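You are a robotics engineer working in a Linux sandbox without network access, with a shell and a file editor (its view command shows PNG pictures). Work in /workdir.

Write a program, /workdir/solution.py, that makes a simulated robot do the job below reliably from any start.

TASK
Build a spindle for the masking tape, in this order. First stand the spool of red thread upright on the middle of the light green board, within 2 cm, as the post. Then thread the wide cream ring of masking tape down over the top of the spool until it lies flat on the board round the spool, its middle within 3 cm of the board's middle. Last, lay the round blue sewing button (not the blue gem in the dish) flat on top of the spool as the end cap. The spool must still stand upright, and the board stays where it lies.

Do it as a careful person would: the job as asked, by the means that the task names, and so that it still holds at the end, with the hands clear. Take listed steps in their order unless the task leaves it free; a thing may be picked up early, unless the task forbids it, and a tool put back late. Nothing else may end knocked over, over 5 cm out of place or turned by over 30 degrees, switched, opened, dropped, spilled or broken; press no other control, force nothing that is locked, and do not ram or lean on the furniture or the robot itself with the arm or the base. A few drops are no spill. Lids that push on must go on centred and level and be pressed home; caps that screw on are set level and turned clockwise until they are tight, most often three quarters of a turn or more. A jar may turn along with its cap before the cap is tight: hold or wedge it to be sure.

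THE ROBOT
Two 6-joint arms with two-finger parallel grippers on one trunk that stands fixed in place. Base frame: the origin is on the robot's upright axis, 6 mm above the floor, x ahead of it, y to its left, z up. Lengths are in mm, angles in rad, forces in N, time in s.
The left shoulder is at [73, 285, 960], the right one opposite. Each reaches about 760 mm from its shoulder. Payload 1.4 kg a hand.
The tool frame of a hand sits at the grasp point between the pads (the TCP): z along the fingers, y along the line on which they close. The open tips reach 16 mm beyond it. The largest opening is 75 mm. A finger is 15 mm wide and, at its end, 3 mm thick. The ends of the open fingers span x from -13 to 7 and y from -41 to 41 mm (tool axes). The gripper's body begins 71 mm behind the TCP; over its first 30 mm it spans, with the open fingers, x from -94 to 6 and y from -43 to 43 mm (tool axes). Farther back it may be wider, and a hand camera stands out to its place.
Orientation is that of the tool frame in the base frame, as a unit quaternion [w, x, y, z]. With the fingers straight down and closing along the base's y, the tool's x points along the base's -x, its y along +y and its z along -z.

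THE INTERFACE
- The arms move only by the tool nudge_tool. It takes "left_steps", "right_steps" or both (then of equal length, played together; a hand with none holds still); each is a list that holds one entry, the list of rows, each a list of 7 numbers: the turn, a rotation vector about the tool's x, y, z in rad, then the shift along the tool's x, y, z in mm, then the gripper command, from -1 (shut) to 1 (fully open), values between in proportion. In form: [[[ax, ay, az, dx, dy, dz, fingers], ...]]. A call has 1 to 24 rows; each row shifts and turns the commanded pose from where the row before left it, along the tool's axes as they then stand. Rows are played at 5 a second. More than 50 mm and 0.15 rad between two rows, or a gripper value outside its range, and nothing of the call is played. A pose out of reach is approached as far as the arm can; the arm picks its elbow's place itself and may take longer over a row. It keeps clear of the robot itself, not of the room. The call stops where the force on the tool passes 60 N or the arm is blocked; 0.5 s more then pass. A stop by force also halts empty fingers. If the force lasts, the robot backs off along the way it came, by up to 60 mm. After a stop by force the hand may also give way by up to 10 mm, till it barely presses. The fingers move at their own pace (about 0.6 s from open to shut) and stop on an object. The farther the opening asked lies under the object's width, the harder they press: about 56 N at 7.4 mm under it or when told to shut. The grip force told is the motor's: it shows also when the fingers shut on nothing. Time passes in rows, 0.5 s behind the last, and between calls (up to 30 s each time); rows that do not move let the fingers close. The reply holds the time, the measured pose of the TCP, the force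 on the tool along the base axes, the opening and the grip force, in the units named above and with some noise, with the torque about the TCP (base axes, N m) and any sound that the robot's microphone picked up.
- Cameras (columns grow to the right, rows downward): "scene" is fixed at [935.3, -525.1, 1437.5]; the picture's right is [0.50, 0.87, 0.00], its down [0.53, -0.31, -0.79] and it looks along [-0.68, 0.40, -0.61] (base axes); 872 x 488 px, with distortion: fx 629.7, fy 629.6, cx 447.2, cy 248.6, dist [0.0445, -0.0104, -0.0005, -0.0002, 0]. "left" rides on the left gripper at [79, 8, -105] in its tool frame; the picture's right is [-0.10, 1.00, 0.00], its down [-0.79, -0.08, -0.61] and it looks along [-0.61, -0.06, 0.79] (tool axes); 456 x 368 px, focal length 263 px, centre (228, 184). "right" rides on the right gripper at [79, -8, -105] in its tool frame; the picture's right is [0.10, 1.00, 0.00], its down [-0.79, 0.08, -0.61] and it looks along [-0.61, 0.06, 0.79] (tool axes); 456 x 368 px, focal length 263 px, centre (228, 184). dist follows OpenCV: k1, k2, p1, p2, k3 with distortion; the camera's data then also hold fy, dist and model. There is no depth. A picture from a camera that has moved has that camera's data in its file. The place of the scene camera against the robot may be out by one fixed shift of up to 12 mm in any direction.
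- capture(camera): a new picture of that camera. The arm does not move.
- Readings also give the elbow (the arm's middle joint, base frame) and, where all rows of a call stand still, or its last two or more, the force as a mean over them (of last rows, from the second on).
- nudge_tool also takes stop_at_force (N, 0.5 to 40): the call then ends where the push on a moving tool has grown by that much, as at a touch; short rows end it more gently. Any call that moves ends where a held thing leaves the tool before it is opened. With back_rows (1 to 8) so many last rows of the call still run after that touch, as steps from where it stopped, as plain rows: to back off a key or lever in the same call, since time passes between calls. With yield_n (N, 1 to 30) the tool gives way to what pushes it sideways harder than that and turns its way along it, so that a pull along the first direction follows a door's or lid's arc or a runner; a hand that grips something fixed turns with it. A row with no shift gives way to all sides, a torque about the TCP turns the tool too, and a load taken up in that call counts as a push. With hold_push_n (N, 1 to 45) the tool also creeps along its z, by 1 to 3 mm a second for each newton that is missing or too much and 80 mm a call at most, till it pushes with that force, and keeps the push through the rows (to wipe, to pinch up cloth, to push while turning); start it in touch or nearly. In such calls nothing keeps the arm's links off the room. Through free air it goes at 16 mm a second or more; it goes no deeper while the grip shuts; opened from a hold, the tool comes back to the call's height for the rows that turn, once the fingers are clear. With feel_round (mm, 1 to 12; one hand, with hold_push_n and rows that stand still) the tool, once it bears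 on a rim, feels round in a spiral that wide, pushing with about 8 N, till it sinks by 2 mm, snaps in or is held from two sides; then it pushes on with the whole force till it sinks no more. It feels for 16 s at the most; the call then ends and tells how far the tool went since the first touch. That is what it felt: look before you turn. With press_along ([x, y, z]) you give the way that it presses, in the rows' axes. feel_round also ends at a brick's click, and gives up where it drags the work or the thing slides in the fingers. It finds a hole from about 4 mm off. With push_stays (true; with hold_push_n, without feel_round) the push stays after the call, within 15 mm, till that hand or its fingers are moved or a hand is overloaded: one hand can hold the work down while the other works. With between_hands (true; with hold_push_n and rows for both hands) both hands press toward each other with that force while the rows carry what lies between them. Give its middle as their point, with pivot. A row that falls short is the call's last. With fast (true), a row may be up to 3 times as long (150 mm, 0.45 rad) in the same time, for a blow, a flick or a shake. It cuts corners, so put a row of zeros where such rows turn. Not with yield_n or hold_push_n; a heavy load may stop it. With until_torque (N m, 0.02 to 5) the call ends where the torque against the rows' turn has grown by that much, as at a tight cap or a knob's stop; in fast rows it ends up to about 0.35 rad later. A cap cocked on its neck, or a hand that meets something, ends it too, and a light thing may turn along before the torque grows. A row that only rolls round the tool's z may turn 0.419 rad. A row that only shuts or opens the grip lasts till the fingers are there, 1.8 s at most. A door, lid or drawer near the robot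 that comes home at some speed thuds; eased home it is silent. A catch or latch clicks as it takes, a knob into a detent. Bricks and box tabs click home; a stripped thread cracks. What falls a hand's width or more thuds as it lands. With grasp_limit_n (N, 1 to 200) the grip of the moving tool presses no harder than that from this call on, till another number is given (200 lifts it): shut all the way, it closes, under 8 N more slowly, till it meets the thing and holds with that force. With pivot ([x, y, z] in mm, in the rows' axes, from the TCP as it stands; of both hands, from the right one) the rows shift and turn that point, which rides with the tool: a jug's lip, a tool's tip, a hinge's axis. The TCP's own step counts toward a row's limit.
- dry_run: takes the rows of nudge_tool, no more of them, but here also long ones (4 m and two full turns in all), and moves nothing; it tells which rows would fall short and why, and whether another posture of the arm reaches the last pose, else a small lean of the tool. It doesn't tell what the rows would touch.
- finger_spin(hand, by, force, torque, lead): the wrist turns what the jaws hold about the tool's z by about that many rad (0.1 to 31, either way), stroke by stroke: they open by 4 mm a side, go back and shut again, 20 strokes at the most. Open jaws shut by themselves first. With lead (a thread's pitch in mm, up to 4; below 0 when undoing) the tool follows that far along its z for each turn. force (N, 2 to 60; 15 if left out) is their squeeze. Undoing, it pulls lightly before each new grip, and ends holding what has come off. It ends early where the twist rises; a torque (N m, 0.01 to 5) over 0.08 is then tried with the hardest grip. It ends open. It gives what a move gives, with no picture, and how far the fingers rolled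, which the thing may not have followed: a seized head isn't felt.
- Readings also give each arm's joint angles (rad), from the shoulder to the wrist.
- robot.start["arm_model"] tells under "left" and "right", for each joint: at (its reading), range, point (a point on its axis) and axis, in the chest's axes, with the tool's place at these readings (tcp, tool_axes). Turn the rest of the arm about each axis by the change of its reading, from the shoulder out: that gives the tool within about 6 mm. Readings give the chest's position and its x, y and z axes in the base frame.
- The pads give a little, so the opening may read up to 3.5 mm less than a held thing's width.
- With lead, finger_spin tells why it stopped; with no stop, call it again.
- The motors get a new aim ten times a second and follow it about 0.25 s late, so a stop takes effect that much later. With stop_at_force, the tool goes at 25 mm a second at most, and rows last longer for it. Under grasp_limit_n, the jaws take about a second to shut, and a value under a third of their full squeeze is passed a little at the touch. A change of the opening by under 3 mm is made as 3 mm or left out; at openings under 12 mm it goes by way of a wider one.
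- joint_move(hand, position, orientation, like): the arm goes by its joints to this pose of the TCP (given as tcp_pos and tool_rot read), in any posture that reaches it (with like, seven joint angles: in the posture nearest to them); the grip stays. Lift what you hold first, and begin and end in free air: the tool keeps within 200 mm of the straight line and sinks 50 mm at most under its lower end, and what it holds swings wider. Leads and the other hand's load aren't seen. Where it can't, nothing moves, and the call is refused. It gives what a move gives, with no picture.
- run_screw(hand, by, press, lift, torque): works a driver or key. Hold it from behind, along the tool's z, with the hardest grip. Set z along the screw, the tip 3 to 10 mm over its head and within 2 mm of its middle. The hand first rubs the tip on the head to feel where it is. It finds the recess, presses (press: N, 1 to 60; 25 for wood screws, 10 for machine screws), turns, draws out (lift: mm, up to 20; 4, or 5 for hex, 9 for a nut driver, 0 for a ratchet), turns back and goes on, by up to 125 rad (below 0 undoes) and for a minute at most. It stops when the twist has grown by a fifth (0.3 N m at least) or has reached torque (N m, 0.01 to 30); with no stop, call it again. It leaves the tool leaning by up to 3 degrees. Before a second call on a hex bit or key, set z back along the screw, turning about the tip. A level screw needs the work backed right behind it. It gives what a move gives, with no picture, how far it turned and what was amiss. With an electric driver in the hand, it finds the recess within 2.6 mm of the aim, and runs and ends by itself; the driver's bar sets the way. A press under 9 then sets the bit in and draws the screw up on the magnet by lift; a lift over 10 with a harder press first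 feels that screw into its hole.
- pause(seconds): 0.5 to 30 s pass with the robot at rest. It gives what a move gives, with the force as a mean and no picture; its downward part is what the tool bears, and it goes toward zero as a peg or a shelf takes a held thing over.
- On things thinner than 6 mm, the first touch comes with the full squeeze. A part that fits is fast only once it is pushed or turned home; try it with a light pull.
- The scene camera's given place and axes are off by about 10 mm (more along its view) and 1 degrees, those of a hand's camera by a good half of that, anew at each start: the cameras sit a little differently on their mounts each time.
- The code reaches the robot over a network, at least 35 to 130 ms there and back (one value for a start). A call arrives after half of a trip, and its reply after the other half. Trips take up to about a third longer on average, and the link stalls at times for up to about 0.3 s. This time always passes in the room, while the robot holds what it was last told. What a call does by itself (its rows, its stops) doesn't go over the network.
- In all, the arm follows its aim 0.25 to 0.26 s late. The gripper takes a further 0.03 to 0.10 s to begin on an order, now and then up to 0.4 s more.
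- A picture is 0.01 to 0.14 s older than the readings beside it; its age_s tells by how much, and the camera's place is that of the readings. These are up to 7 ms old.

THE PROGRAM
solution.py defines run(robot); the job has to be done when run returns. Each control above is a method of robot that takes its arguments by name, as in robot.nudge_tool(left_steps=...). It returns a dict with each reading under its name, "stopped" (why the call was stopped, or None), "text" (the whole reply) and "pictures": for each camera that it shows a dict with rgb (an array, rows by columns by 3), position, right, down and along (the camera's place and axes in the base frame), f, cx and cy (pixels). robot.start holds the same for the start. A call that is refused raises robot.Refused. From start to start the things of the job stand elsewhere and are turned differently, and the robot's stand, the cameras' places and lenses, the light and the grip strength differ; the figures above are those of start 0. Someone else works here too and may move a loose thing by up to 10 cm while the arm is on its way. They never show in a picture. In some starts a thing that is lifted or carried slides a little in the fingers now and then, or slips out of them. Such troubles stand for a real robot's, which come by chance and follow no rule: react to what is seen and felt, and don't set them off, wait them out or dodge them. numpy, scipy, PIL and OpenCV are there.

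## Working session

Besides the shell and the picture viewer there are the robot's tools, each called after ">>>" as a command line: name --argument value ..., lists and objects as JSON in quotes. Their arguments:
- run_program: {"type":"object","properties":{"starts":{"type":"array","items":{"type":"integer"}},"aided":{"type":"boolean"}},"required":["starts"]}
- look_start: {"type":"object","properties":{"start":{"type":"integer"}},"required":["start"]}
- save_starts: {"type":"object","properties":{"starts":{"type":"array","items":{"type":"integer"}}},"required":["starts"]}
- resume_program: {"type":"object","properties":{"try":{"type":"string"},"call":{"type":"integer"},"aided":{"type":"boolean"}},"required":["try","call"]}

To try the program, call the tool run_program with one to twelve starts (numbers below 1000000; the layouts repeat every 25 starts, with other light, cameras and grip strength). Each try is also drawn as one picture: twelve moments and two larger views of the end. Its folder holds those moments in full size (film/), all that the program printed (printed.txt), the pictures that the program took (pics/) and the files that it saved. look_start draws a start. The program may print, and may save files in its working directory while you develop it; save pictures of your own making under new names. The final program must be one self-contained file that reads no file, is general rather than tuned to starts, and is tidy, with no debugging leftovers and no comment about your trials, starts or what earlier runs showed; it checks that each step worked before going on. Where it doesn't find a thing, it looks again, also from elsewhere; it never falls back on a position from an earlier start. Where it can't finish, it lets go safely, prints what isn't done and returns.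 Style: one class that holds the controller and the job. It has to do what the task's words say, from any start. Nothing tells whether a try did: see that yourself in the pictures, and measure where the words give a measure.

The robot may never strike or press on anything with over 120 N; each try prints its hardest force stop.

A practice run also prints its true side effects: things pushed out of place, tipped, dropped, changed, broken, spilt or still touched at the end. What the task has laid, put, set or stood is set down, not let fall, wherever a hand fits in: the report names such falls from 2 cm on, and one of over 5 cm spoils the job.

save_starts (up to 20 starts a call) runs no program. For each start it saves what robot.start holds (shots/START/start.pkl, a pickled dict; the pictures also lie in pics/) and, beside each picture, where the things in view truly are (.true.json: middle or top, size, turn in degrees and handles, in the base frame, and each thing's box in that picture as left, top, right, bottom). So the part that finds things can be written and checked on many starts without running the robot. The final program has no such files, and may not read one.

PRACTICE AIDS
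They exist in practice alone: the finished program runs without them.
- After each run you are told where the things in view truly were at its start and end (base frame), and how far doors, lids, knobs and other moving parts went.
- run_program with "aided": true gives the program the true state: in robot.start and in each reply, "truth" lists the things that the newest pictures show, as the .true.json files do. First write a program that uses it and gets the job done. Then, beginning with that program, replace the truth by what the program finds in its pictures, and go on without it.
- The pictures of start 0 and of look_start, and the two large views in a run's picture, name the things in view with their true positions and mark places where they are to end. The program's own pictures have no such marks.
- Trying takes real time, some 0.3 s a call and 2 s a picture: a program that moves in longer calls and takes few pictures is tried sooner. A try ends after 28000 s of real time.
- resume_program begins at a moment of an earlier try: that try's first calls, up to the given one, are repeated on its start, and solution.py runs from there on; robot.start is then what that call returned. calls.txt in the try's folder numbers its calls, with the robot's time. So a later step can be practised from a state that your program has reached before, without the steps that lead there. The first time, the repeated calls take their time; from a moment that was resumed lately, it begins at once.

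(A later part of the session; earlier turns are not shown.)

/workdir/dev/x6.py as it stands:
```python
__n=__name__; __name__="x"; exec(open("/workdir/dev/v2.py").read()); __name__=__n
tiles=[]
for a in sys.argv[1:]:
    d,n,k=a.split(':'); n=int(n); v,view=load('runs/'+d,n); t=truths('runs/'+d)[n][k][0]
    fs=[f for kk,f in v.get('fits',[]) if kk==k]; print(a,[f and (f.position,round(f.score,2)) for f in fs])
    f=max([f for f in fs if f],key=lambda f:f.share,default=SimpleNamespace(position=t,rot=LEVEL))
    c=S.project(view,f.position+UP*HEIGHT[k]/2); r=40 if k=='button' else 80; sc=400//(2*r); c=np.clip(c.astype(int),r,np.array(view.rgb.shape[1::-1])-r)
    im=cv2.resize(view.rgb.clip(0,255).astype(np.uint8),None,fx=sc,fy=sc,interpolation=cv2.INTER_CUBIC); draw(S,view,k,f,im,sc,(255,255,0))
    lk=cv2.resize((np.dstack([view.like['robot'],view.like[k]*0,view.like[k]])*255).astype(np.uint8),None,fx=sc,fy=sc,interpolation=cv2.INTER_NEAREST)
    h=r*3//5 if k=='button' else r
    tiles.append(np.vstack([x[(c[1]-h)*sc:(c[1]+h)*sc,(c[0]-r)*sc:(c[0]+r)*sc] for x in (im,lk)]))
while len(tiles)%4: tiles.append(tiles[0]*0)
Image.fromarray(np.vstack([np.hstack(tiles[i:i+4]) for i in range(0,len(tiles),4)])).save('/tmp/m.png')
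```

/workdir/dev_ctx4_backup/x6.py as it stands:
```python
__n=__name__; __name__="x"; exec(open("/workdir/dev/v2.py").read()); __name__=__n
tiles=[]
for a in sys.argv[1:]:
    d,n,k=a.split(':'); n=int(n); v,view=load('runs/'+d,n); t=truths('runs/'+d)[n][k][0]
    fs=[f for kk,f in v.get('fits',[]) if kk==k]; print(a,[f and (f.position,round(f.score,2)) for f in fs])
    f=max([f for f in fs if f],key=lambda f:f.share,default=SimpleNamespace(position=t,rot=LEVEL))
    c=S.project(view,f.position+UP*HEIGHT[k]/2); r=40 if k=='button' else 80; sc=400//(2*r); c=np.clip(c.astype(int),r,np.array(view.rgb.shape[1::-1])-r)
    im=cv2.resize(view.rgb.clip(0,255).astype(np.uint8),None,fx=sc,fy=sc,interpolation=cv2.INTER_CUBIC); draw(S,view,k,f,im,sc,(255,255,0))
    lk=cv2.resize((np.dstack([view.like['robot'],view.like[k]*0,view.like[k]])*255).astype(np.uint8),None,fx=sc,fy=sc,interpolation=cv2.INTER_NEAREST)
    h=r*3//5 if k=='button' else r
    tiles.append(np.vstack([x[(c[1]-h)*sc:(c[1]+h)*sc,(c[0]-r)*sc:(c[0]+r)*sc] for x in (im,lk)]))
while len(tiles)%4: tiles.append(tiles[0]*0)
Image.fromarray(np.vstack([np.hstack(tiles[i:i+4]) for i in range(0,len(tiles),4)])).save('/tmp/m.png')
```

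```bash
cd /workdir && python dev/x6.py 017_start55:41:tape 018_start83:60:tape 016_start62:53:tape 017_start63:42:tape 018_start82:1:tape 018_start111:1:tape 016_start39:1:tape 016_start31:1:tape >/dev/null
```

```text
(no output)
```

View /tmp/m.png

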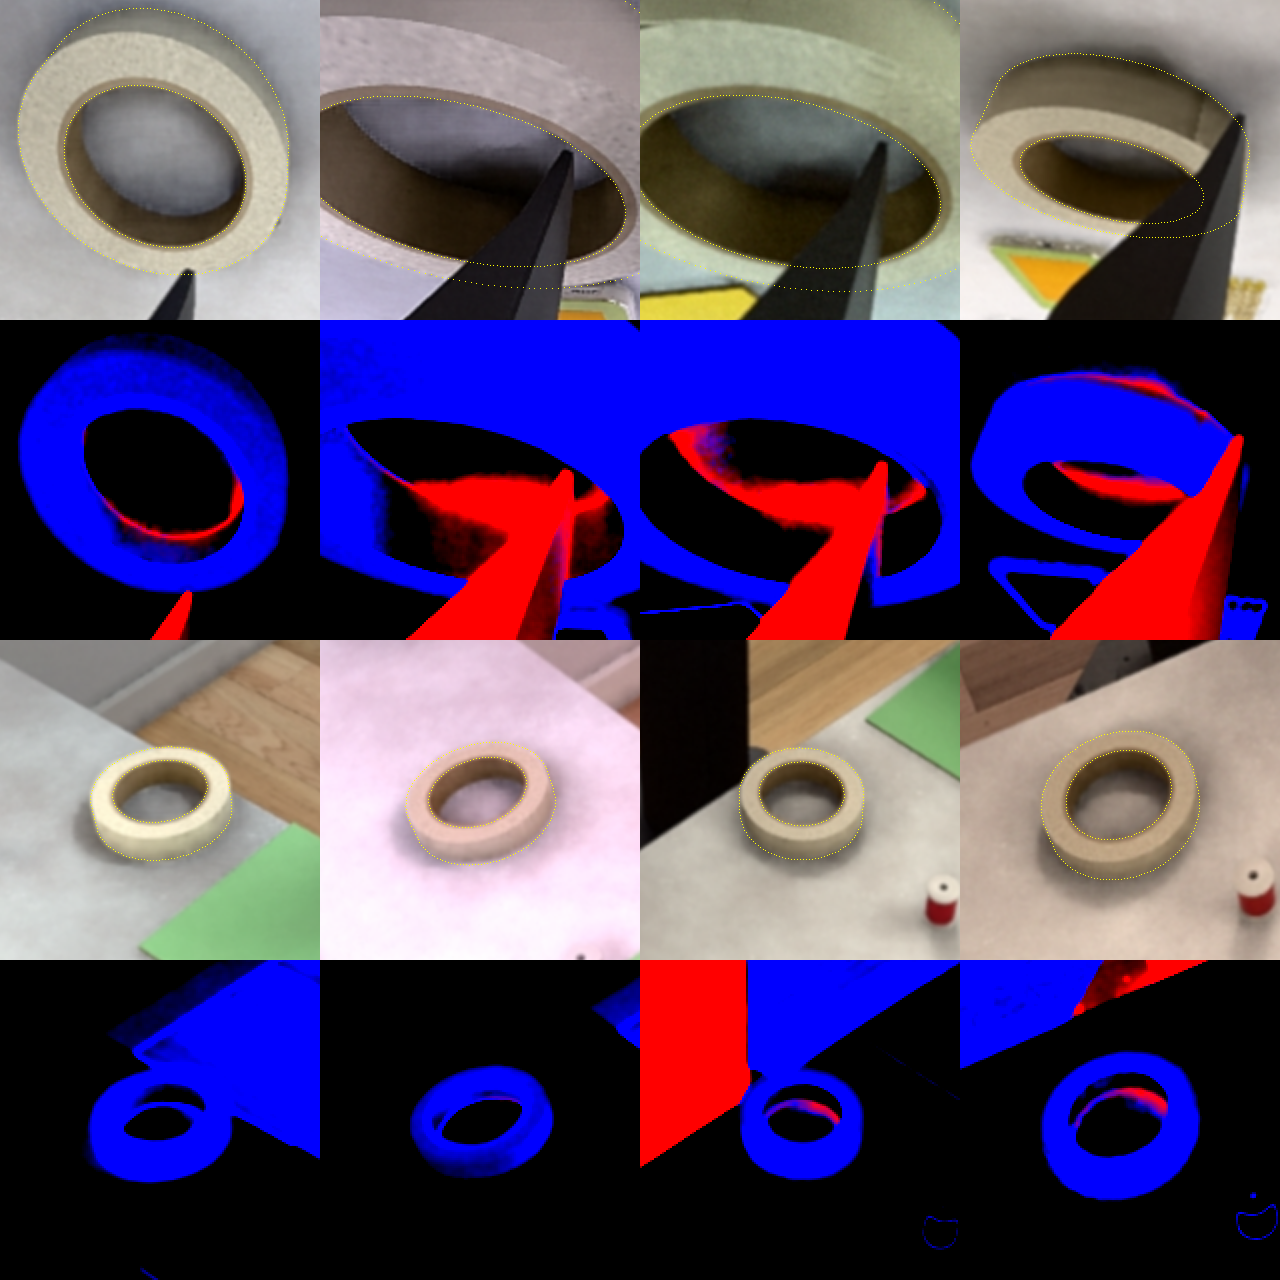

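```bash
cd /workdir; ls dev; wc -l dev/part_*.py; cat dev/build.sh; cat dev/part_head.py dev/part_vision.py
```

```text
an1.py
an2.py
an3.py
an4.py
an5.py
an6.py
an7.py
base.py
bench.py
build.sh
debug.py
hack1.py
hack2.py
hack3.py
hack5.py
hack6.py
kin.py
mont.py
part_find.py
part_head.py
part_job.py
part_motion.py
part_vision.py
show.py
sub.py
t1.py
t2.py
t3.py
t4.py
t5.py
t6.py
u1.py
u2.py
u3.py
u4.py
u5.py
u6.py
u7.py
u8.py
u9.py
v1.py
v2.py
v3.py
v4.py
v5.py
vis.py
w1.py
x1.py
x2.py
x3.py
x4.py
x5.py
x6.py
y1.py
y2.py
y3.py
y4.py
y5.py
y6.py
y7.py
   68 dev/part_find.py
  196 dev/part_head.py
  438 dev/part_job.py
  184 dev/part_motion.py
  213 dev/part_vision.py
 1099 total
#!/bin/bash
cd /workdir/dev
cat part_head.py part_vision.py part_find.py part_motion.py part_job.py > ../solution.py
[ "$1" = final ] || cat debug.py $1 >> ../solution.py
python -c "import ast;ast.parse(open('../solution.py').read())"
"""Builds a spindle on the green board: thread spool, masking tape ring, button.

Lengths are in mm and angles in rad. The pose of a thing is that of the middle of its underside.
"""
from contextlib import suppress
from itertools import islice
from types import SimpleNamespace

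import cv2
import numpy as np
from scipy import ndimage
from scipy.optimize import least_squares

UP = np.array([0.0, 0.0, 1.0])
LEVEL = np.eye(3)

# The robot.
JOINTS = [0, 1, 3, 4, 5, 6]                 # the readings that belong to real joints
ELBOW, WRIST, STRAIGHT_ELBOW = 2, 3, 0.24
EASY_POSTURE = np.array([0.0, 0.7, 1.2, 0.8, 1.57, 0.0])
FRICTION = np.array([5, 14, 8, 7, 6, 6]) / 1000        # how far each joint trails its aim
ERROR_SPREAD = np.repeat([0.15, 0.03, 25.0, 6.0, 0.008], [6, 3, 3, 3, 3])   # see actual and lens_pose
FINGERS_DOWN = np.diag([-1.0, 1.0, -1.0])
FULL_OPENING = 75.0
TIP = np.array([6.0, 0.0, 16.0])            # the fingertips' corner on the camera's side, tool frame
CAMERA, CAMERA_RADIUS = np.array([85.0, 0.0, -113.0]), 15.0
PITCHES = np.radians(np.arange(0, 55, 2))   # outward leans of the fingers, which add reach
TWISTS = np.radians([0, 20, -20, 40, -40, 60, -60, 80, -80])
FARTHEST = 750.0                            # from an arm's own axis
BEST_VIEW = np.array([-0.38, 0.0, 0.92])    # from the camera, past the fingertips, tool axes
CALIBRATION_VIEWS = [(380, 0, 0.1), (310, 0.5, 0), (350, -0.45, 0.25), (300, 0, 0.4), (250, 0, 0)]  # see view_from
WORKSPACE = np.meshgrid(np.arange(200, 850, 2.5), np.arange(-700, 700, 2.5))

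# The things.
HEIGHT = {"board": 4.0, "spool": 43.0, "tape": 25.0, "button": 3.4}
RADIUS = {"spool": 14.0, "tape": 55.6, "button": 10.55}
BOARD_HALF = np.array([150.0, 85.0])
THREAD_RADIUS, THREAD_START, FLANGE = 12.5, 6.2, 3.3
HOLE_RADIUS = 38.0
LEVEL_SPREAD, LEVEL_SLOPE = 1.5, 0.015      # how far a thing may seem off its level: on the board, and per mm from it
EDGE_BLEED = 0.5                            # by how many pixels a colour may spread beyond its thing's edge

# How each is gripped: the width between the pads, the opening before, the squeeze in N.
WIDTH = {"spool": 2 * THREAD_RADIUS, "tape": RADIUS["tape"] - HOLE_RADIUS, "button": 2 * RADIUS["button"]}
OPENING = {"spool": 62.0, "tape": 44.0, "button": 40.0}
LETTING_GO = {"spool": 55.0, "tape": 30.0, "button": 40.0}
SQUEEZE = {"spool": 22.0, "tape": 35.0, "button": 18.0}
AIM = {"spool": (4, 5, 4), "tape": (4, 5, 3), "button": (1.8, 5, 2)}    # allowed miss: ahead, across, in height
LEAN = {"spool": 0.17, "tape": 0.01, "button": 0.15}        # how far it may lean in the hand without being righted
PLAY = {"spool": np.array([4, 1, 4, 0.03, 0.05, 0.03]),     # how it may shift and turn in the fingers, tool axes
        "tape": np.array([6, 2, 6, 0.1, 0.15, 0.1]),
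        "button": np.array([2, 1, 1.5, 0.05, 0.2, 0.05])}

# The job.
STEPS = ["spool", "tape", "button"]
ALLOWED = {"spool": 11.0, "tape": 21.0, "button": 8.0}      # how far off the middle a thing counts as placed
MORE_ONCE_BUILT_ON = 5.0
CARRY = 38.0                                # height of a carried thing over the table, with room for it to slide
OVER_SPOOL = HEIGHT["spool"] + 25
ATTEMPTS = 45


def turn(vector):
    """The rotation matrix of a rotation vector."""
    return cv2.Rodrigues(np.asarray(vector, float))[0]


def turn_vector(matrix):
    """The rotation vector of a rotation matrix."""
    skew = (matrix - matrix.T)[[2, 0, 1], [1, 2, 0]] / 2
    sine = np.linalg.norm(skew)
    return skew * np.arctan2(sine, (np.trace(matrix) - 1) / 2) / max(sine, 1e-12)


def turn_onto(a, b):
    """The smallest rotation that takes the unit vector a to the unit vector b."""
    axis = np.cross(a, b)
    sine = np.linalg.norm(axis)
    return turn(axis * np.arctan2(sine, a @ b) / max(sine, 1e-12))


def circles(radius, *heights):
    """Points on level circles round the z axis."""
    angle = np.linspace(0, 2 * np.pi, 72, endpoint=False)
    return np.vstack([np.c_[radius * np.cos(angle), radius * np.sin(angle), np.full(72, h)] for h in heights])


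def ramp(value, low, high):
    """0 at low, 1 at high, straight in between."""
    return np.clip((value - low) / (high - low), 0, 1)


def apart(a, b):
    """The level distance between two points."""
    return float(np.hypot(a[0] - b[0], a[1] - b[1]))


class Spindle:
    """The controller of both arms and the job that they do."""

    def __init__(self, robot):
        self.robot = robot
        self.reading = robot.start
        self.arms = [self.make_arm(name) for name in ("right", "left")]
        self.white = {}                     # camera -> colour of the grey table
        self.table = -np.inf                # height of the table top, once it is known
        self.things = {}                    # kind -> latest sighting
        self.homes = {}                     # kind -> where it was first picked up
        self.in_the_way = []                # what has to be put aside, the last first
        self.refuted = {kind: [] for kind in RADIUS}    # places where a closer look found no such thing

    # ------------------------------------------------------------------ arm model

    def make_arm(self, name):
        start = self.robot.start
        model, picture = start["arm_model"][name], start["pictures"][name]
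        origin, chest = np.array(start["chest position"]), np.array(start["chest axes"])
        axes = np.array(model["axis"])[JOINTS] @ chest
        limits = np.array(model["range"])[JOINTS].T
        arm = SimpleNamespace(
            name=name, zero=np.array(model["at"])[JOINTS], axes=axes / np.linalg.norm(axes, axis=1)[:, None],
            points=origin + np.array(model["point"])[JOINTS] @ chest,
            tcp=origin + np.array(model["tcp"]) @ chest, frame=self.square(np.array(model["tool_axes"]) @ chest),
            low=limits[0] + 0.04, high=limits[1] - 0.04,
            errors=np.zeros(len(ERROR_SPREAD)), calibrated=False, lags=np.outer([1, -1], FRICTION),
            fingers=1.0, held=None)
        arm.low[ELBOW] = STRAIGHT_ELBOW + 0.15
        arm.command = self.joints(arm)
        arm.lens = arm.frame.T @ (np.array(picture["position"]) - start[name + "_tcp_pos"])
        arm.sight = arm.frame.T @ self.square([picture[k] for k in ("right", "down", "along")])
        return arm

    @staticmethod
    def square(axes):
        """The rotation matrix nearest to the one with these columns."""
        u, _, v = np.linalg.svd(np.array(axes, float).T)
        return u @ v

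    def joints(self, arm):
        return np.array(self.reading[arm.name + "_joint angles"], float)[JOINTS]

    @staticmethod
    def forward(arm, q):
        """Tool position, tool axes and Jacobian of the nominal arm."""
        rot, shift, axes, points = np.eye(3), np.zeros(3), [], []
        for axis, point, angle in zip(arm.axes, arm.points, q - arm.zero):
            axes.append(rot @ axis)
            points.append(rot @ point + shift)
            rot = rot @ turn(axis * angle)
            shift = points[-1] - rot @ point
        tcp = rot @ arm.tcp + shift
        return tcp, rot @ arm.frame, np.c_[np.cross(axes, tcp - np.array(points)), axes].T

    def actual(self, arm, q, errors=None):
        """As forward, for the real arm: with its joint offsets, its sag and the shift of its base."""
        errors = arm.errors if errors is None else errors
        sag = self.forward(arm, q)[2][2] / 500 * np.r_[0, errors[6:9], 0, 0]
        tcp, rot, jacobian = self.forward(arm, q + errors[:6] - sag)
        return tcp + errors[9:12], rot, jacobian

    def tool(self, arm):
        return self.actual(arm, self.joints(arm))[:2]

    def lens_pose(self, arm, q, errors):
        """The real place and axes of the hand's camera, which is shifted and turned on its mount."""
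        tcp, rot, _ = self.actual(arm, q, errors)
        return tcp + rot @ (arm.lens + errors[12:15]), rot @ turn(errors[15:18]) @ arm.sight

    def inverse(self, arm, position, rot, q, margin=0.0):
        """The joint readings near q that bring the real tool closest to a pose, and the miss that is left."""
        low, high = arm.low + margin * np.array([1, 1, 4, 1, 1, 1]), arm.high - margin
        weight = np.repeat([1.0, 30.0], 3)
        q = np.clip(q, low, high)
        for _ in range(40):
            tcp, axes, jacobian = self.actual(arm, q)
            miss, jacobian = weight * np.r_[position - tcp, turn_vector(rot @ axes.T)], weight[:, None] * jacobian
            pull = jacobian.T @ miss
            jacobian[:, (q <= low) & (pull < 0) | (q >= high) & (pull > 0)] = 0
            step = np.linalg.solve(jacobian.T @ jacobian + (miss @ miss / 4 + 1) * np.eye(6), jacobian.T @ miss)
            q = np.clip(q + step, low, high)
            if abs(step).max() < 1e-4:
                break
        return q, np.linalg.norm(miss)

    def reaches(self, arm, position, rot):
        start = EASY_POSTURE + np.eye(6)[0] * self.bearing(arm, position)
        return self.inverse(arm, position, rot, start, margin=0.04)[1] < 0.25

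    @staticmethod
    def bearing(arm, position):
        return np.arctan2(position[1] - arm.points[0][1], position[0] - arm.points[0][0])

    def attitude(self, arm, position, pitch, twist=0.0):
        """Tool axes with level jaws and the fingers leaning by pitch towards position, or twist beside it."""
        return turn(UP * (self.bearing(arm, position) + twist)) @ turn([0, -pitch, 0]) @ FINGERS_DOWN

    # ------------------------------------------------------------------ pictures

    def look(self, arm=None, picture=None):
        """A view from an arm's camera, or from the scene camera."""
        camera = arm.name if arm else "scene"
        picture = picture or self.robot.capture(camera=camera)["pictures"][camera]
        rgb = np.asarray(picture["rgb"], np.float32)
        focal, centre = picture["f"], np.array([picture["cx"], picture["cy"]]) - 0.5
        if "dist" in picture:
            given, wanted = (np.array([[focal, 0, centre[0]], [0, fy, centre[1]], [0, 0, 1]])
                             for fy in (picture["fy"], focal))
            rgb = cv2.undistort(rgb, given, np.array(picture["dist"], float), None, wanted)
        view = SimpleNamespace(arm=arm, focal=focal, centre=centre, rgb=cv2.GaussianBlur(rgb, (0, 0), 0.6))
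        if arm:
            view.joints = self.joints(arm)
            view.eye, view.rot = self.lens_pose(arm, view.joints, arm.errors)
        else:
            view.eye = np.array(picture["position"], float)
            view.rot = self.square([picture[k] for k in ("right", "down", "along")])
        smooth = cv2.GaussianBlur(rgb, (0, 0), 0.9) + 4
        view.grey = self.commonest_grey(smooth)
        white = self.white.get(camera, view.grey)
        view.like = self.colour_classes(smooth * (white.mean() / white))
        return view

    @staticmethod
    def tints(rgb):
        """How warm and how green colours are, whatever their brightness."""
        red, green, blue = np.moveaxis(np.log(rgb), -1, 0)
        return red - blue, green - (red + blue) / 2

    def commonest_grey(self, rgb):
        pixels = rgb[::3, ::3].reshape(-1, 3)
        warm, green = self.tints(pixels)
        weight = pixels.mean(1) ** 2 * (pixels.max(1) < 254)
        count, edges, _ = np.histogram2d(warm, green, 60, [[-0.3, 0.3]] * 2, weights=weight)
        i, j = np.unravel_index(ndimage.gaussian_filter(count, 1.2).argmax(), count.shape)
        weight *= (abs(warm - edges[i] - 0.005) < 0.035) & (abs(green - edges[j] - 0.005) < 0.025)
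        return (weight @ pixels + 1) / (weight.sum() + 1)

    def colour_classes(self, rgb):
        """For each kind of thing, and for the black robot, how well each pixel's colour suits it (0 to 1)."""
        red, green, blue = np.moveaxis(rgb, -1, 0)
        warm, greenness = self.tints(rgb)
        top = rgb.max(2)
        light = top / np.percentile(top[::4, ::4], 88)
        colourful = top - rgb.min(2)
        return {
            "board": ramp(greenness, 0.12, 0.24) * ramp(abs(warm), 0.55, 0.35) * ramp(light, 0.25, 0.4),
            "spool": ramp(np.log(red / np.maximum(green, blue)), 0.4, 0.7) * ramp(red - green, 15, 35),
            "button": ramp(-warm, 0.12, 0.3) * ramp(np.log(blue / green), 0.08, 0.2) * ramp(blue - red, 14, 34),
            "tape": (ramp(warm, 0.06, 0.13) * ramp(warm, 0.66, 0.52) * ramp(light, 0.22, 0.35)
                     * ramp(greenness, -0.11, -0.05) * ramp(greenness - 0.4 * warm, 0.24, 0.16)),
            "robot": ramp(light, 0.36, 0.24) * ramp(colourful, 30, 18)}

    @staticmethod
    def project(view, points):
        local = (points - view.eye) @ view.rot
        return view.focal * local[..., :2] / np.maximum(local[..., 2:], 1.0) + view.centre

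    @staticmethod
    def cast(view, pixels, height):
        """Where the rays through pixels meet a level plane."""
        flat = (np.asarray(pixels, float) - view.centre) / view.focal
        rays = np.concatenate([flat, np.ones_like(flat[..., :1])], -1) @ view.rot.T
        return view.eye + rays * (height - view.eye[2]) / np.minimum(rays[..., 2:], -1e-3)

    @staticmethod
    def sample(image, pixels):
        pixels = pixels.astype(np.float32)
        return cv2.remap(image, pixels[..., 0], pixels[..., 1], cv2.INTER_LINEAR, borderMode=cv2.BORDER_REPLICATE)

    @staticmethod
    def in_frame(view, pixels, margin=4):
        return np.all((pixels > margin) & (pixels < np.array(view.rgb.shape[1::-1]) - 1 - margin), -1)

    # ------------------------------------------------------------------ outlines

    @staticmethod
    def shape(kind, eye):
        """Points whose hull is a thing's coloured part, and points whose hull is cut out of it.

        All in the thing's frame, as seen from eye.
        """
        height = HEIGHT[kind]
        if kind == "board":
            corners = np.c_[BOARD_HALF * [[1, 1], [-1, 1], [-1, -1], [1, -1]], np.full(4, height)]
            return np.vstack(np.linspace(corners, np.roll(corners, 1, 0), 12)), None
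        if kind == "button":
            return np.r_[circles(RADIUS[kind], 1.0, height - 1.0), circles(RADIUS[kind] - 0.8, 0, height)], None
        if kind == "tape":
            hole_shows = eye[2] - height > 0.1 * np.linalg.norm(eye)
            return circles(RADIUS[kind], 0, height), circles(HOLE_RADIUS, height) if hole_shows else None
        thread = circles(THREAD_RADIUS, THREAD_START, height - THREAD_START)
        if THREAD_START < eye[2] < height - THREAD_START:
            return thread, None
        near_end = np.r_[circles(RADIUS[kind], 0, FLANGE), circles(THREAD_RADIUS, THREAD_START)]
        return thread, near_end if eye[2] < height / 2 else near_end * [1, 1, -1] + height * UP

    def rim(self, view, points, position, rot):
        """Evenly spread points along the hull of points in the picture, their normals, and the hull."""
        pixels = self.project(view, position + points @ rot.T)
        order = cv2.convexHull(pixels.astype(np.float32), returnPoints=False).ravel()
        ring = np.r_[order, order[0]]
        edges = np.diff(pixels[ring], axis=0)
        lengths = np.linalg.norm(edges, axis=1) + 1e-9
        ends = np.cumsum(lengths)
        count = int(np.clip(ends[-1] / 1.5, 24, 240))
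        spots = (np.arange(count) + 0.5) * ends[-1] / count
        k = np.searchsorted(ends, spots)
        share = ((ends[k] - spots) / lengths[k])[:, None]
        normals = np.c_[edges[k, 1], -edges[k, 0]] / lengths[k, None]
        return share * points[ring[k]] + (1 - share) * points[ring[k + 1]], normals, pixels[order].astype(np.float32)

    def outline(self, view, kind, position, rot):
        """Points on the outline of a thing's coloured part (its own frame) and their outward pixel normals."""
        solid, cut = self.shape(kind, rot.T @ (view.eye - position))
        solid = solid[(position + solid @ rot.T - view.eye) @ view.rot[:, 2] > 40]
        if len(solid) < 8:
            return solid, None
        points, normals, hull = self.rim(view, solid, position, rot)
        if cut is None:
            return points, normals
        cut_points, cut_normals, cut_hull = self.rim(view, cut, position, rot)

        def depth_in(polygon, some):
            return np.array([cv2.pointPolygonTest(polygon, (float(u), float(v)), True)
                             for u, v in self.project(view, position + some @ rot.T)])

        outer, inner = depth_in(cut_hull, points) < -1, depth_in(hull, cut_points) > 0
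        return np.r_[points[outer], cut_points[inner]], np.r_[normals[outer], -cut_normals[inner]]

    def edges(self, view, kind, pixels, normals, span):
        """Along each normal: the distance to the edge of the thing's colour, and whether there is one."""
        def profile(image, start, steps):
            return self.sample(image, pixels[:, None] + (start[:, None] + steps)[..., None] * normals[:, None])

        steps = np.arange(-span - 3, span + 3.1, 0.5)
        like = profile(view.like[kind], np.zeros(len(pixels)), steps)
        drop = ndimage.correlate1d(like, np.r_[np.ones(5), np.zeros(3), -np.ones(5)] / 5, mode="nearest")[:, 6:-6]
        best = np.argmax(drop * (1 - 0.35 * abs(steps[6:-6]) / span), 1)
        distance, found = steps[6:-6][best], drop[np.arange(len(best)), best] > 0.35
        for _ in range(2):
            colours = profile(view.rgb, distance, np.arange(-2.5, 2.6, 0.5))
            contrast = colours[:, :2].mean(1) - colours[:, -2:].mean(1)
            inside = np.einsum("nkc,nc->nk", colours - colours[:, -2:].mean(1)[:, None], contrast)
            inside = np.clip(inside / (np.sum(contrast ** 2, 1)[:, None] + 1), 0, 1)
            distance = distance + 0.5 * inside.sum(1) - 2.75
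        found &= profile(view.like["robot"], distance, np.array([3.0, 4.5, 6.0])).min(1) < 0.5
        return distance, found & self.in_frame(view, pixels + distance[:, None] * normals)

    def fit(self, view, kind, position, rot, spread, span=8, axes=LEVEL):
        """Fits a thing's outline to a view.

        spread says how far the thing may be shifted along axes and turned about them from the given pose.
        The result's score is the share of its unhidden outline that lies on edges of the right colour.
        """
        prior = np.diag(1 / np.maximum(np.r_[spread, EDGE_BLEED], 1e-6) ** 2)
        change, information = np.zeros(7), prior

        def pose():
            return position + axes @ change[:3], turn(axes @ change[3:6]) @ rot

        for reach in (span, span, span / 2, span / 4, 2, 2, 2):
            reach = max(2, round(reach))
            points, normals = self.outline(view, kind, *pose())
            if len(points) < 8:
                return None
            pixels = self.project(view, pose()[0] + points @ pose()[1].T)
            distance, found = self.edges(view, kind, pixels, normals, reach)
            if found.sum() < 8:
                return None
            targets = (pixels + distance[:, None] * normals)[found]
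            for _ in range(3):
                levers = points[found] @ pose()[1].T
                local = (pose()[0] + levers - view.eye) @ view.rot
                miss = np.sum((targets - self.project(view, pose()[0] + levers)) * normals[found], 1) - change[6]
                slope = np.c_[normals[found], -np.sum(normals[found] * local[:, :2], 1) / local[:, 2]]
                slope = (slope * view.focal / local[:, 2:]) @ view.rot.T
                jacobian = np.c_[slope @ axes, np.cross(levers, slope) @ axes, np.ones(len(miss))]
                weight = 200 / max(len(miss), 40) / (1 + (4 * miss / reach) ** 2)
                information = prior + jacobian.T @ (weight[:, None] * jacobian)
                change = change + np.linalg.solve(information, jacobian.T @ (weight * miss) - prior @ change)
        hidden = self.sample(view.like["robot"], pixels[:, None] + np.c_[[-3.0, 3.0]] * normals[:, None]).max(1) > 0.5
        hits = found & (abs(distance - np.clip(change[6], -0.8, 0.8)) < 1.1)
        shown = hits | (self.in_frame(view, pixels) & ~hidden)
        return SimpleNamespace(position=pose()[0], rot=pose()[1], covariance=np.linalg.inv(information)[:6, :6],
                               score=hits.sum() / max(shown.sum(), 1), share=hits.mean())

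    def fingertips(self, view):
        """The pixels of the two open fingertips and their places in the tool frame, or None."""
        arm = view.arm
        width = self.width(arm)
        tips = TIP + np.outer([-1, 1], [0, width / 2 + 1.5, 0])
        tcp, rot = self.tool(arm)
        grey = view.rgb.max(2)
        pixels = []
        for tip in tips:
            guess, behind = self.project(view, tcp + np.array([tip, tip + [-4, 0, -12]]) @ rot.T)
            ahead = (guess - behind) / np.linalg.norm(guess - behind)
            across, along = np.meshgrid(np.arange(-36, 36, 0.25), np.arange(-45, 36, 0.25))
            grid = guess + along[..., None] * ahead + across[..., None] * [-ahead[1], ahead[0]]
            patch = self.sample(grey, grid)
            finger, ground = np.percentile(patch[:20], 10), np.median(patch[-120:])
            labels = ndimage.label(patch < (finger + ground) / 2)[0]
            body = labels == np.bincount(labels[0], weights=labels[0] > 0).argmax()
            end = along[body].max()
            cap = body & (along > end - 2.5)
            if ground < 2 * finger or end > 33 or np.ptp(across[cap]) > 12:
                return None
            pixels.append(grid[cap].mean(0) + (end - along[cap].mean()) * ahead)
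        return np.array(pixels), tips
```

```bash
cd /workdir; cat dev/part_find.py dev/part_motion.py
```

```text
    # ------------------------------------------------------------------ finding things

    def find_board(self, view):
        """The board in a view that shows most of it; its known size tells how far off it is."""
        labels, count = ndimage.label(ndimage.binary_opening(view.like["board"] > 0.5))
        sizes = ndimage.sum(labels > 0, labels, range(1, count + 1))
        for label in np.argsort(-sizes)[:3]:
            if sizes[label] < 400:
                break
            patch = self.cast(view, np.argwhere(labels == label + 1)[:, ::-1], view.eye[2] - 500)
            middle, sides, angle = cv2.minAreaRect(patch[:, :2].astype(np.float32))
            scale = min(2 * BOARD_HALF / sorted(np.add(sides, 1), reverse=True))
            position = view.eye + scale * (np.r_[middle, patch[0, 2]] - view.eye) - HEIGHT["board"] * UP
            rot = turn(UP * np.radians(angle if sides[0] > sides[1] else angle + 90))
            board = self.fit(view, "board", position, rot, np.array([50, 50, 50, 0.03, 0.03, 0.2]), span=16)
            if board and board.share > 0.72:
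                return board
        return None

    def match_board(self, view):
        """The known board in a view that shows a part of it, from a camera whose pose is only roughly known."""
        board, step = self.things["board"], 5.0
        x, y = np.mgrid[-350:350:step, -350:350:step]
        places = board.position + np.dstack([x, y, 0 * x]) @ board.rot.T
        pixels = self.project(view, places)
        plan = self.sample(view.like["board"] - 0.3 * (1 - view.like["robot"]), pixels) * self.in_frame(view, pixels)
        match = ndimage.uniform_filter(plan, (2 * BOARD_HALF / step).astype(int), mode="constant")
        place = places.reshape(-1, 3)[np.argmax(match - np.hypot(x, y) / 5000)]
        seen = self.fit(view, "board", place, board.rot, np.repeat([40, 0.1], 3), span=48)
        return seen if seen and seen.score > 0.7 and seen.share > 0.3 else None

    def guesses(self, view, kind, height):
        """The likeliest places on a level for a round thing, by the patches of its colour."""
        ring = kind == "tape"
        x, y = WORKSPACE
        pixels = self.project(view, np.dstack([x, y, np.full_like(x, height + HEIGHT[kind] / (1 if ring else 2))]))
        plan = self.sample(view.like[kind], pixels) * self.in_frame(view, pixels, 0)
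        radius = (x[0, 1] - x[0, 0]) * np.hypot(*np.mgrid[-36:37, -36:37])
        inside = (radius < RADIUS[kind]) & (radius >= ring * HOLE_RADIUS)
        around = (abs(radius - RADIUS[kind] - 25) < 8) | (radius < ring * (HOLE_RADIUS - 4))
        match = cv2.filter2D(plan, -1, inside / inside.sum() - around / around.sum())
        match = cv2.GaussianBlur(match, (0, 0), 1.5)
        peaks = (match == ndimage.maximum_filter(match, 15)) & (match > 0.03)
        return [np.array([x[peaks][i], y[peaks][i], height]) for i in np.argsort(-match[peaks])[:5]]

    def solve_errors(self, arm, sightings, tips, board):
        """The arm's errors that best explain where its camera saw the board and the fingertips, and the misfit."""
        floor = np.diag(np.repeat([0.5, 0.002], 3) ** 2)
        weights = [np.linalg.cholesky(np.linalg.inv(seen.covariance + floor)).T
                   for _, seen in sightings]

        def misses(scaled):
            errors, rows = scaled * ERROR_SPREAD, [scaled]
            for (view, seen), weight in zip(sightings, weights):
                eye, rot = self.lens_pose(arm, view.joints, errors)
                change = rot @ view.rot.T
                rows.append(weight @ np.r_[eye + change @ (seen.position - view.eye) - board.position,
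                                           turn_vector(change @ seen.rot @ board.rot.T)])
            mount = SimpleNamespace(eye=arm.lens + errors[12:15], rot=turn(errors[15:18]) @ arm.sight,
                                    focal=view.focal, centre=view.centre)
            if tips:
                pixels, points = (np.median(each, 0) for each in zip(*tips))
                rows.append((self.project(mount, points) - pixels).ravel() / 0.25)
            return np.concatenate(rows)

        result = least_squares(misses, arm.errors / ERROR_SPREAD, method="lm")
        return result.x * ERROR_SPREAD, 2 * result.cost / len(sightings)

    # ------------------------------------------------------------------ motion

    def width(self, arm):
        return self.reading[arm.name + "_grip_width"]

    def send(self, arm, rows, **options):
        """Plays rows of steps. Raises InterruptedError if the arm is stopped or loses what it holds."""
        for first in range(0, len(rows), 24):
            steps = [[[*map(float, row), float(arm.fingers)] for row in rows[first:first + 24]]]
            try:
                self.reading = self.robot.nudge_tool(**{arm.name + "_steps": steps}, **options)
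            except self.robot.Refused as refusal:
                arm.command = self.joints(arm)
                raise InterruptedError(f"a move of the {arm.name} arm was refused") from refusal
            stopped, short = self.reading["stopped"], "out of reach" in self.reading["text"]
            if short:
                self.relax(arm)
            if stopped or short:
                arm.command = self.joints(arm)
            if arm.held and self.width(arm) < WIDTH[arm.held.kind] - 7:
                kind, arm.held = arm.held.kind, None
                raise InterruptedError(f"the {kind} slipped out of the fingers")
            if stopped or short and np.any(rows):
                raise InterruptedError(f"the {arm.name} arm was stopped: {stopped or 'out of reach'}")

    def relax(self, arm):
        """Makes the pose that the arm has got to its command."""
        position, orientation, angles = (list(self.reading[f"{arm.name}_{key}"])
                                         for key in ("tcp_pos", "tool_rot", "joint angles"))
        with suppress(self.robot.Refused):
            self.reading = self.robot.joint_move(hand=arm.name, position=position, orientation=orientation, like=angles)

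    def command(self, arm, aims):
        """Takes the arm's command through these joint angles."""
        position, rot, _ = self.forward(arm, arm.command)
        rows = []
        for q in aims:
            arm.command = np.clip(q, arm.low - 0.03, arm.high + 0.02)
            aim, axes, _ = self.forward(arm, arm.command)
            shift, spin = aim - position, turn_vector(rot.T @ axes)
            count = int(max(np.linalg.norm(shift) / 48, np.linalg.norm(spin) / 0.14)) + 1
            rows += [np.r_[spin, shift @ rot @ turn(spin * k / count)] / count for k in range(count)]
            position, rot = aim, axes
        self.send(arm, rows + [np.zeros(6)])

    def nudge(self, arm, shift, spin=(0, 0, 0)):
        """Changes the command by a small shift and turn along the base axes."""
        jacobian = self.actual(arm, self.joints(arm))[2]
        self.command(arm, [arm.command + np.clip(np.linalg.solve(jacobian, np.r_[shift, spin]), -0.08, 0.08)])

    def follow(self, arm, poses):
        """Takes the real tool through poses. Each joint is aimed ahead by the lag it has shown so far."""
        path = [self.joints(arm)]
        for position, rot in poses:
            path.append(self.inverse(arm, position, rot, path[-1])[0])
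        lag, aims = arm.command - path[0], []
        for q, step in zip(path[1:], np.diff(path, axis=0)):
            lag = lag + np.clip(np.where(step > 0, *arm.lags) - lag, -abs(step), abs(step))
            aims.append(q + lag)
        self.command(arm, aims)
        if len(poses) >= 5:
            run, lag = path[-1] - path[-5], np.clip(arm.command - self.joints(arm), -0.03, 0.03)
            arm.lags += 0.4 * (lag - arm.lags) * [run > 0.02, run < -0.02]

    def way_to(self, arm, position, rot, pace):
        """Poses from the tool's to the given one, round the arm's own axis, at most pace apart."""
        start, start_rot = self.tool(arm)
        base, first, last = arm.points[0], self.bearing(arm, start), self.bearing(arm, position)
        back = turn(UP * (first - last))
        shift, spin = base + back @ (position - base) - start, turn_vector(start_rot.T @ back @ rot)
        length = np.linalg.norm(shift) + abs(last - first) * apart(start, base) + 200 * np.linalg.norm(spin)
        poses = []
        for share in np.linspace(0, 1, int(length / pace) + 2)[1:]:
            swing = turn(UP * share * (last - first))
            poses.append((base + swing @ (start + share * shift - base), swing @ start_rot @ turn(share * spin)))
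        return poses

    def settle(self, arm, position, rot, tolerance):
        """Corrects the command until the tool rests within tolerance of the pose.

        Raises InterruptedError if the tool stays far off, before the soft arm presses hard.
        """
        pushed = np.zeros(3)
            tcp, axes = self.tool(arm)
            miss = np.linalg.norm(position - tcp)
            if miss < tolerance * (1 + tried / 15):
                return
            if np.linalg.norm(pushed) > 30:
                break
            shift = (position - tcp) * np.clip(0.7 * miss, 1.3, 4) / miss
            self.nudge(arm, shift, 0.3 * turn_vector(rot @ axes.T))
            pushed += shift
        if np.linalg.norm(position - self.tool(arm)[0]) > tolerance + 5:
            raise InterruptedError(f"something holds the {arm.name} hand back")

    def move(self, arm, position, rot, tolerance=None, pace=8.0):
        """A short, slow, direct move."""
        self.follow(arm, self.way_to(arm, position, rot, pace))
        if tolerance:
            self.settle(arm, position, rot, tolerance)

    def headroom(self, arm, position, rot, opening, margin=12.0, ignore=None):
        """How far the fingers, the camera and what is held stay above the known things on the table."""
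        fingers = [[x, side * (opening / 2 + thickness), z] for side in (-1, 1)
                   for x, thickness, z in ((6, 2, 16), (-4, 2, 16), (7, 8, -10), (7, 14, -35))]
        points = np.r_[position + np.array(fingers) @ rot.T, [position + rot @ CAMERA - CAMERA_RADIUS * UP]]
        if arm.held:
            rim = arm.held.position + circles(RADIUS[arm.held.kind], 0) @ arm.held.rot.T
            points = np.r_[points, position + rim @ rot.T]
        room = np.inf
        for kind in RADIUS.keys() & self.things.keys() - {ignore}:
            thing = self.things[kind]
            over = np.hypot(*(points - thing.position)[:, :2].T) < RADIUS[kind] + margin
            room = min([room, *(points[over, 2] - thing.position[2] - HEIGHT[kind])])
        return room

    def travel(self, arm, position, rot, clearance=30.0, pace=30.0):
        """A longer move, which rises over the known things on its way."""
        poses = self.way_to(arm, position, rot, pace / 3)
        rises = np.array([max(0.0, clearance - self.headroom(arm, *pose, self.width(arm))) for pose in poses])
        steps = np.arange(len(poses))
        rises = np.max(rises - abs(steps[:, None] - steps) * pace / 4, 1) * ramp(steps[-1] - steps, 0, 3)
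        start, start_rot = self.tool(arm)
        lift = [(start + rise * UP, start_rot) for rise in np.arange(rises[0], 3, -pace / 2)[::-1]]
        self.follow(arm, lift + [(p + rise * UP, r) for (p, r), rise in zip(poses, rises)][::-3][::-1])

    def lower(self, arm, height, patience=2):
        """Takes the tool down until it is held up, near this height, and takes the strain out of the arm there.

        A touch bends the wrist or stalls the tool. Friction alone can stall it too, so a stall well above that
        height has to last for patience nudges to count.
        """
        position, rot = self.tool(arm)
        self.move(arm, np.r_[position[:2], min(height, position[2]) - 1], rot, pace=4)
        heights = [self.tool(arm)[0][2]]
        while heights[-1] > height - 12 and len(heights) < 14:
            bent = (arm.command - self.joints(arm) - arm.lags[0])[WRIST] > 0.014
            count = 2 if heights[-1] < height + 1.5 else patience
            if bent or len(heights) > count and heights[-1 - count] - heights[-1] < 1.2:
                return self.command(arm, [self.joints(arm) + arm.lags.mean(0)])
            self.nudge(arm, (position - self.tool(arm)[0]) * [0.5, 0.5, 0] - 3 * UP)
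            heights.append(self.tool(arm)[0][2])
        raise InterruptedError("nothing was there to touch")

    def set_opening(self, arm, opening):
        arm.fingers = 2 * opening / FULL_OPENING - 1
        self.send(arm, np.zeros((2, 6)))

    def grip(self, arm, force):
        arm.fingers = -1.0
        self.send(arm, np.zeros((7, 6)), grasp_limit_n=force)
        return self.width(arm)

    def rise(self, arm, height):
        """Draws the tool up and back to this height over the table, if it is lower."""
        position, rot = self.tool(arm)
        lack = self.table + height - position[2]
        if lack > 5:
            self.move(arm, position + lack * (UP - rot[:, 2] * [1, 1, 0] / 2), rot, pace=15)

    def park(self, arm, outward=0.0):
        """Draws the arm back, out of the other's way and clear of the things."""
        bearing = outward * np.sign(arm.points[0][1])
        position = arm.points[0] + arm.errors[9:12] + turn(UP * bearing) @ [240.0, 0.0, 55.0]
        if np.linalg.norm(self.tool(arm)[0] - position) > 30:
            self.rise(arm, 110)
            self.travel(arm, position, self.attitude(arm, position, 0.05), pace=40)

    def view_from(self, arm, target, distance, twist=0.0, lean=0.0):
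        """Brings the hand's camera to a distance from target, as steeply as it can plus lean, and looks."""
        def pose(pitch):
            rot = self.attitude(arm, target, min(pitch, PITCHES[-1]), twist)
            position = target - rot @ (arm.lens + distance * BEST_VIEW)
            return np.r_[position[:2], max(position[2], self.table + 90)], rot

        for other in self.arms:
            if other is not arm:
                self.park(other)
        self.rise(arm, 90)
        steepest = next((pitch for pitch in PITCHES if self.reaches(arm, *pose(pitch))), PITCHES[-1])
        self.travel(arm, *pose(steepest + lean), pace=40)
        return self.look(arm)
```

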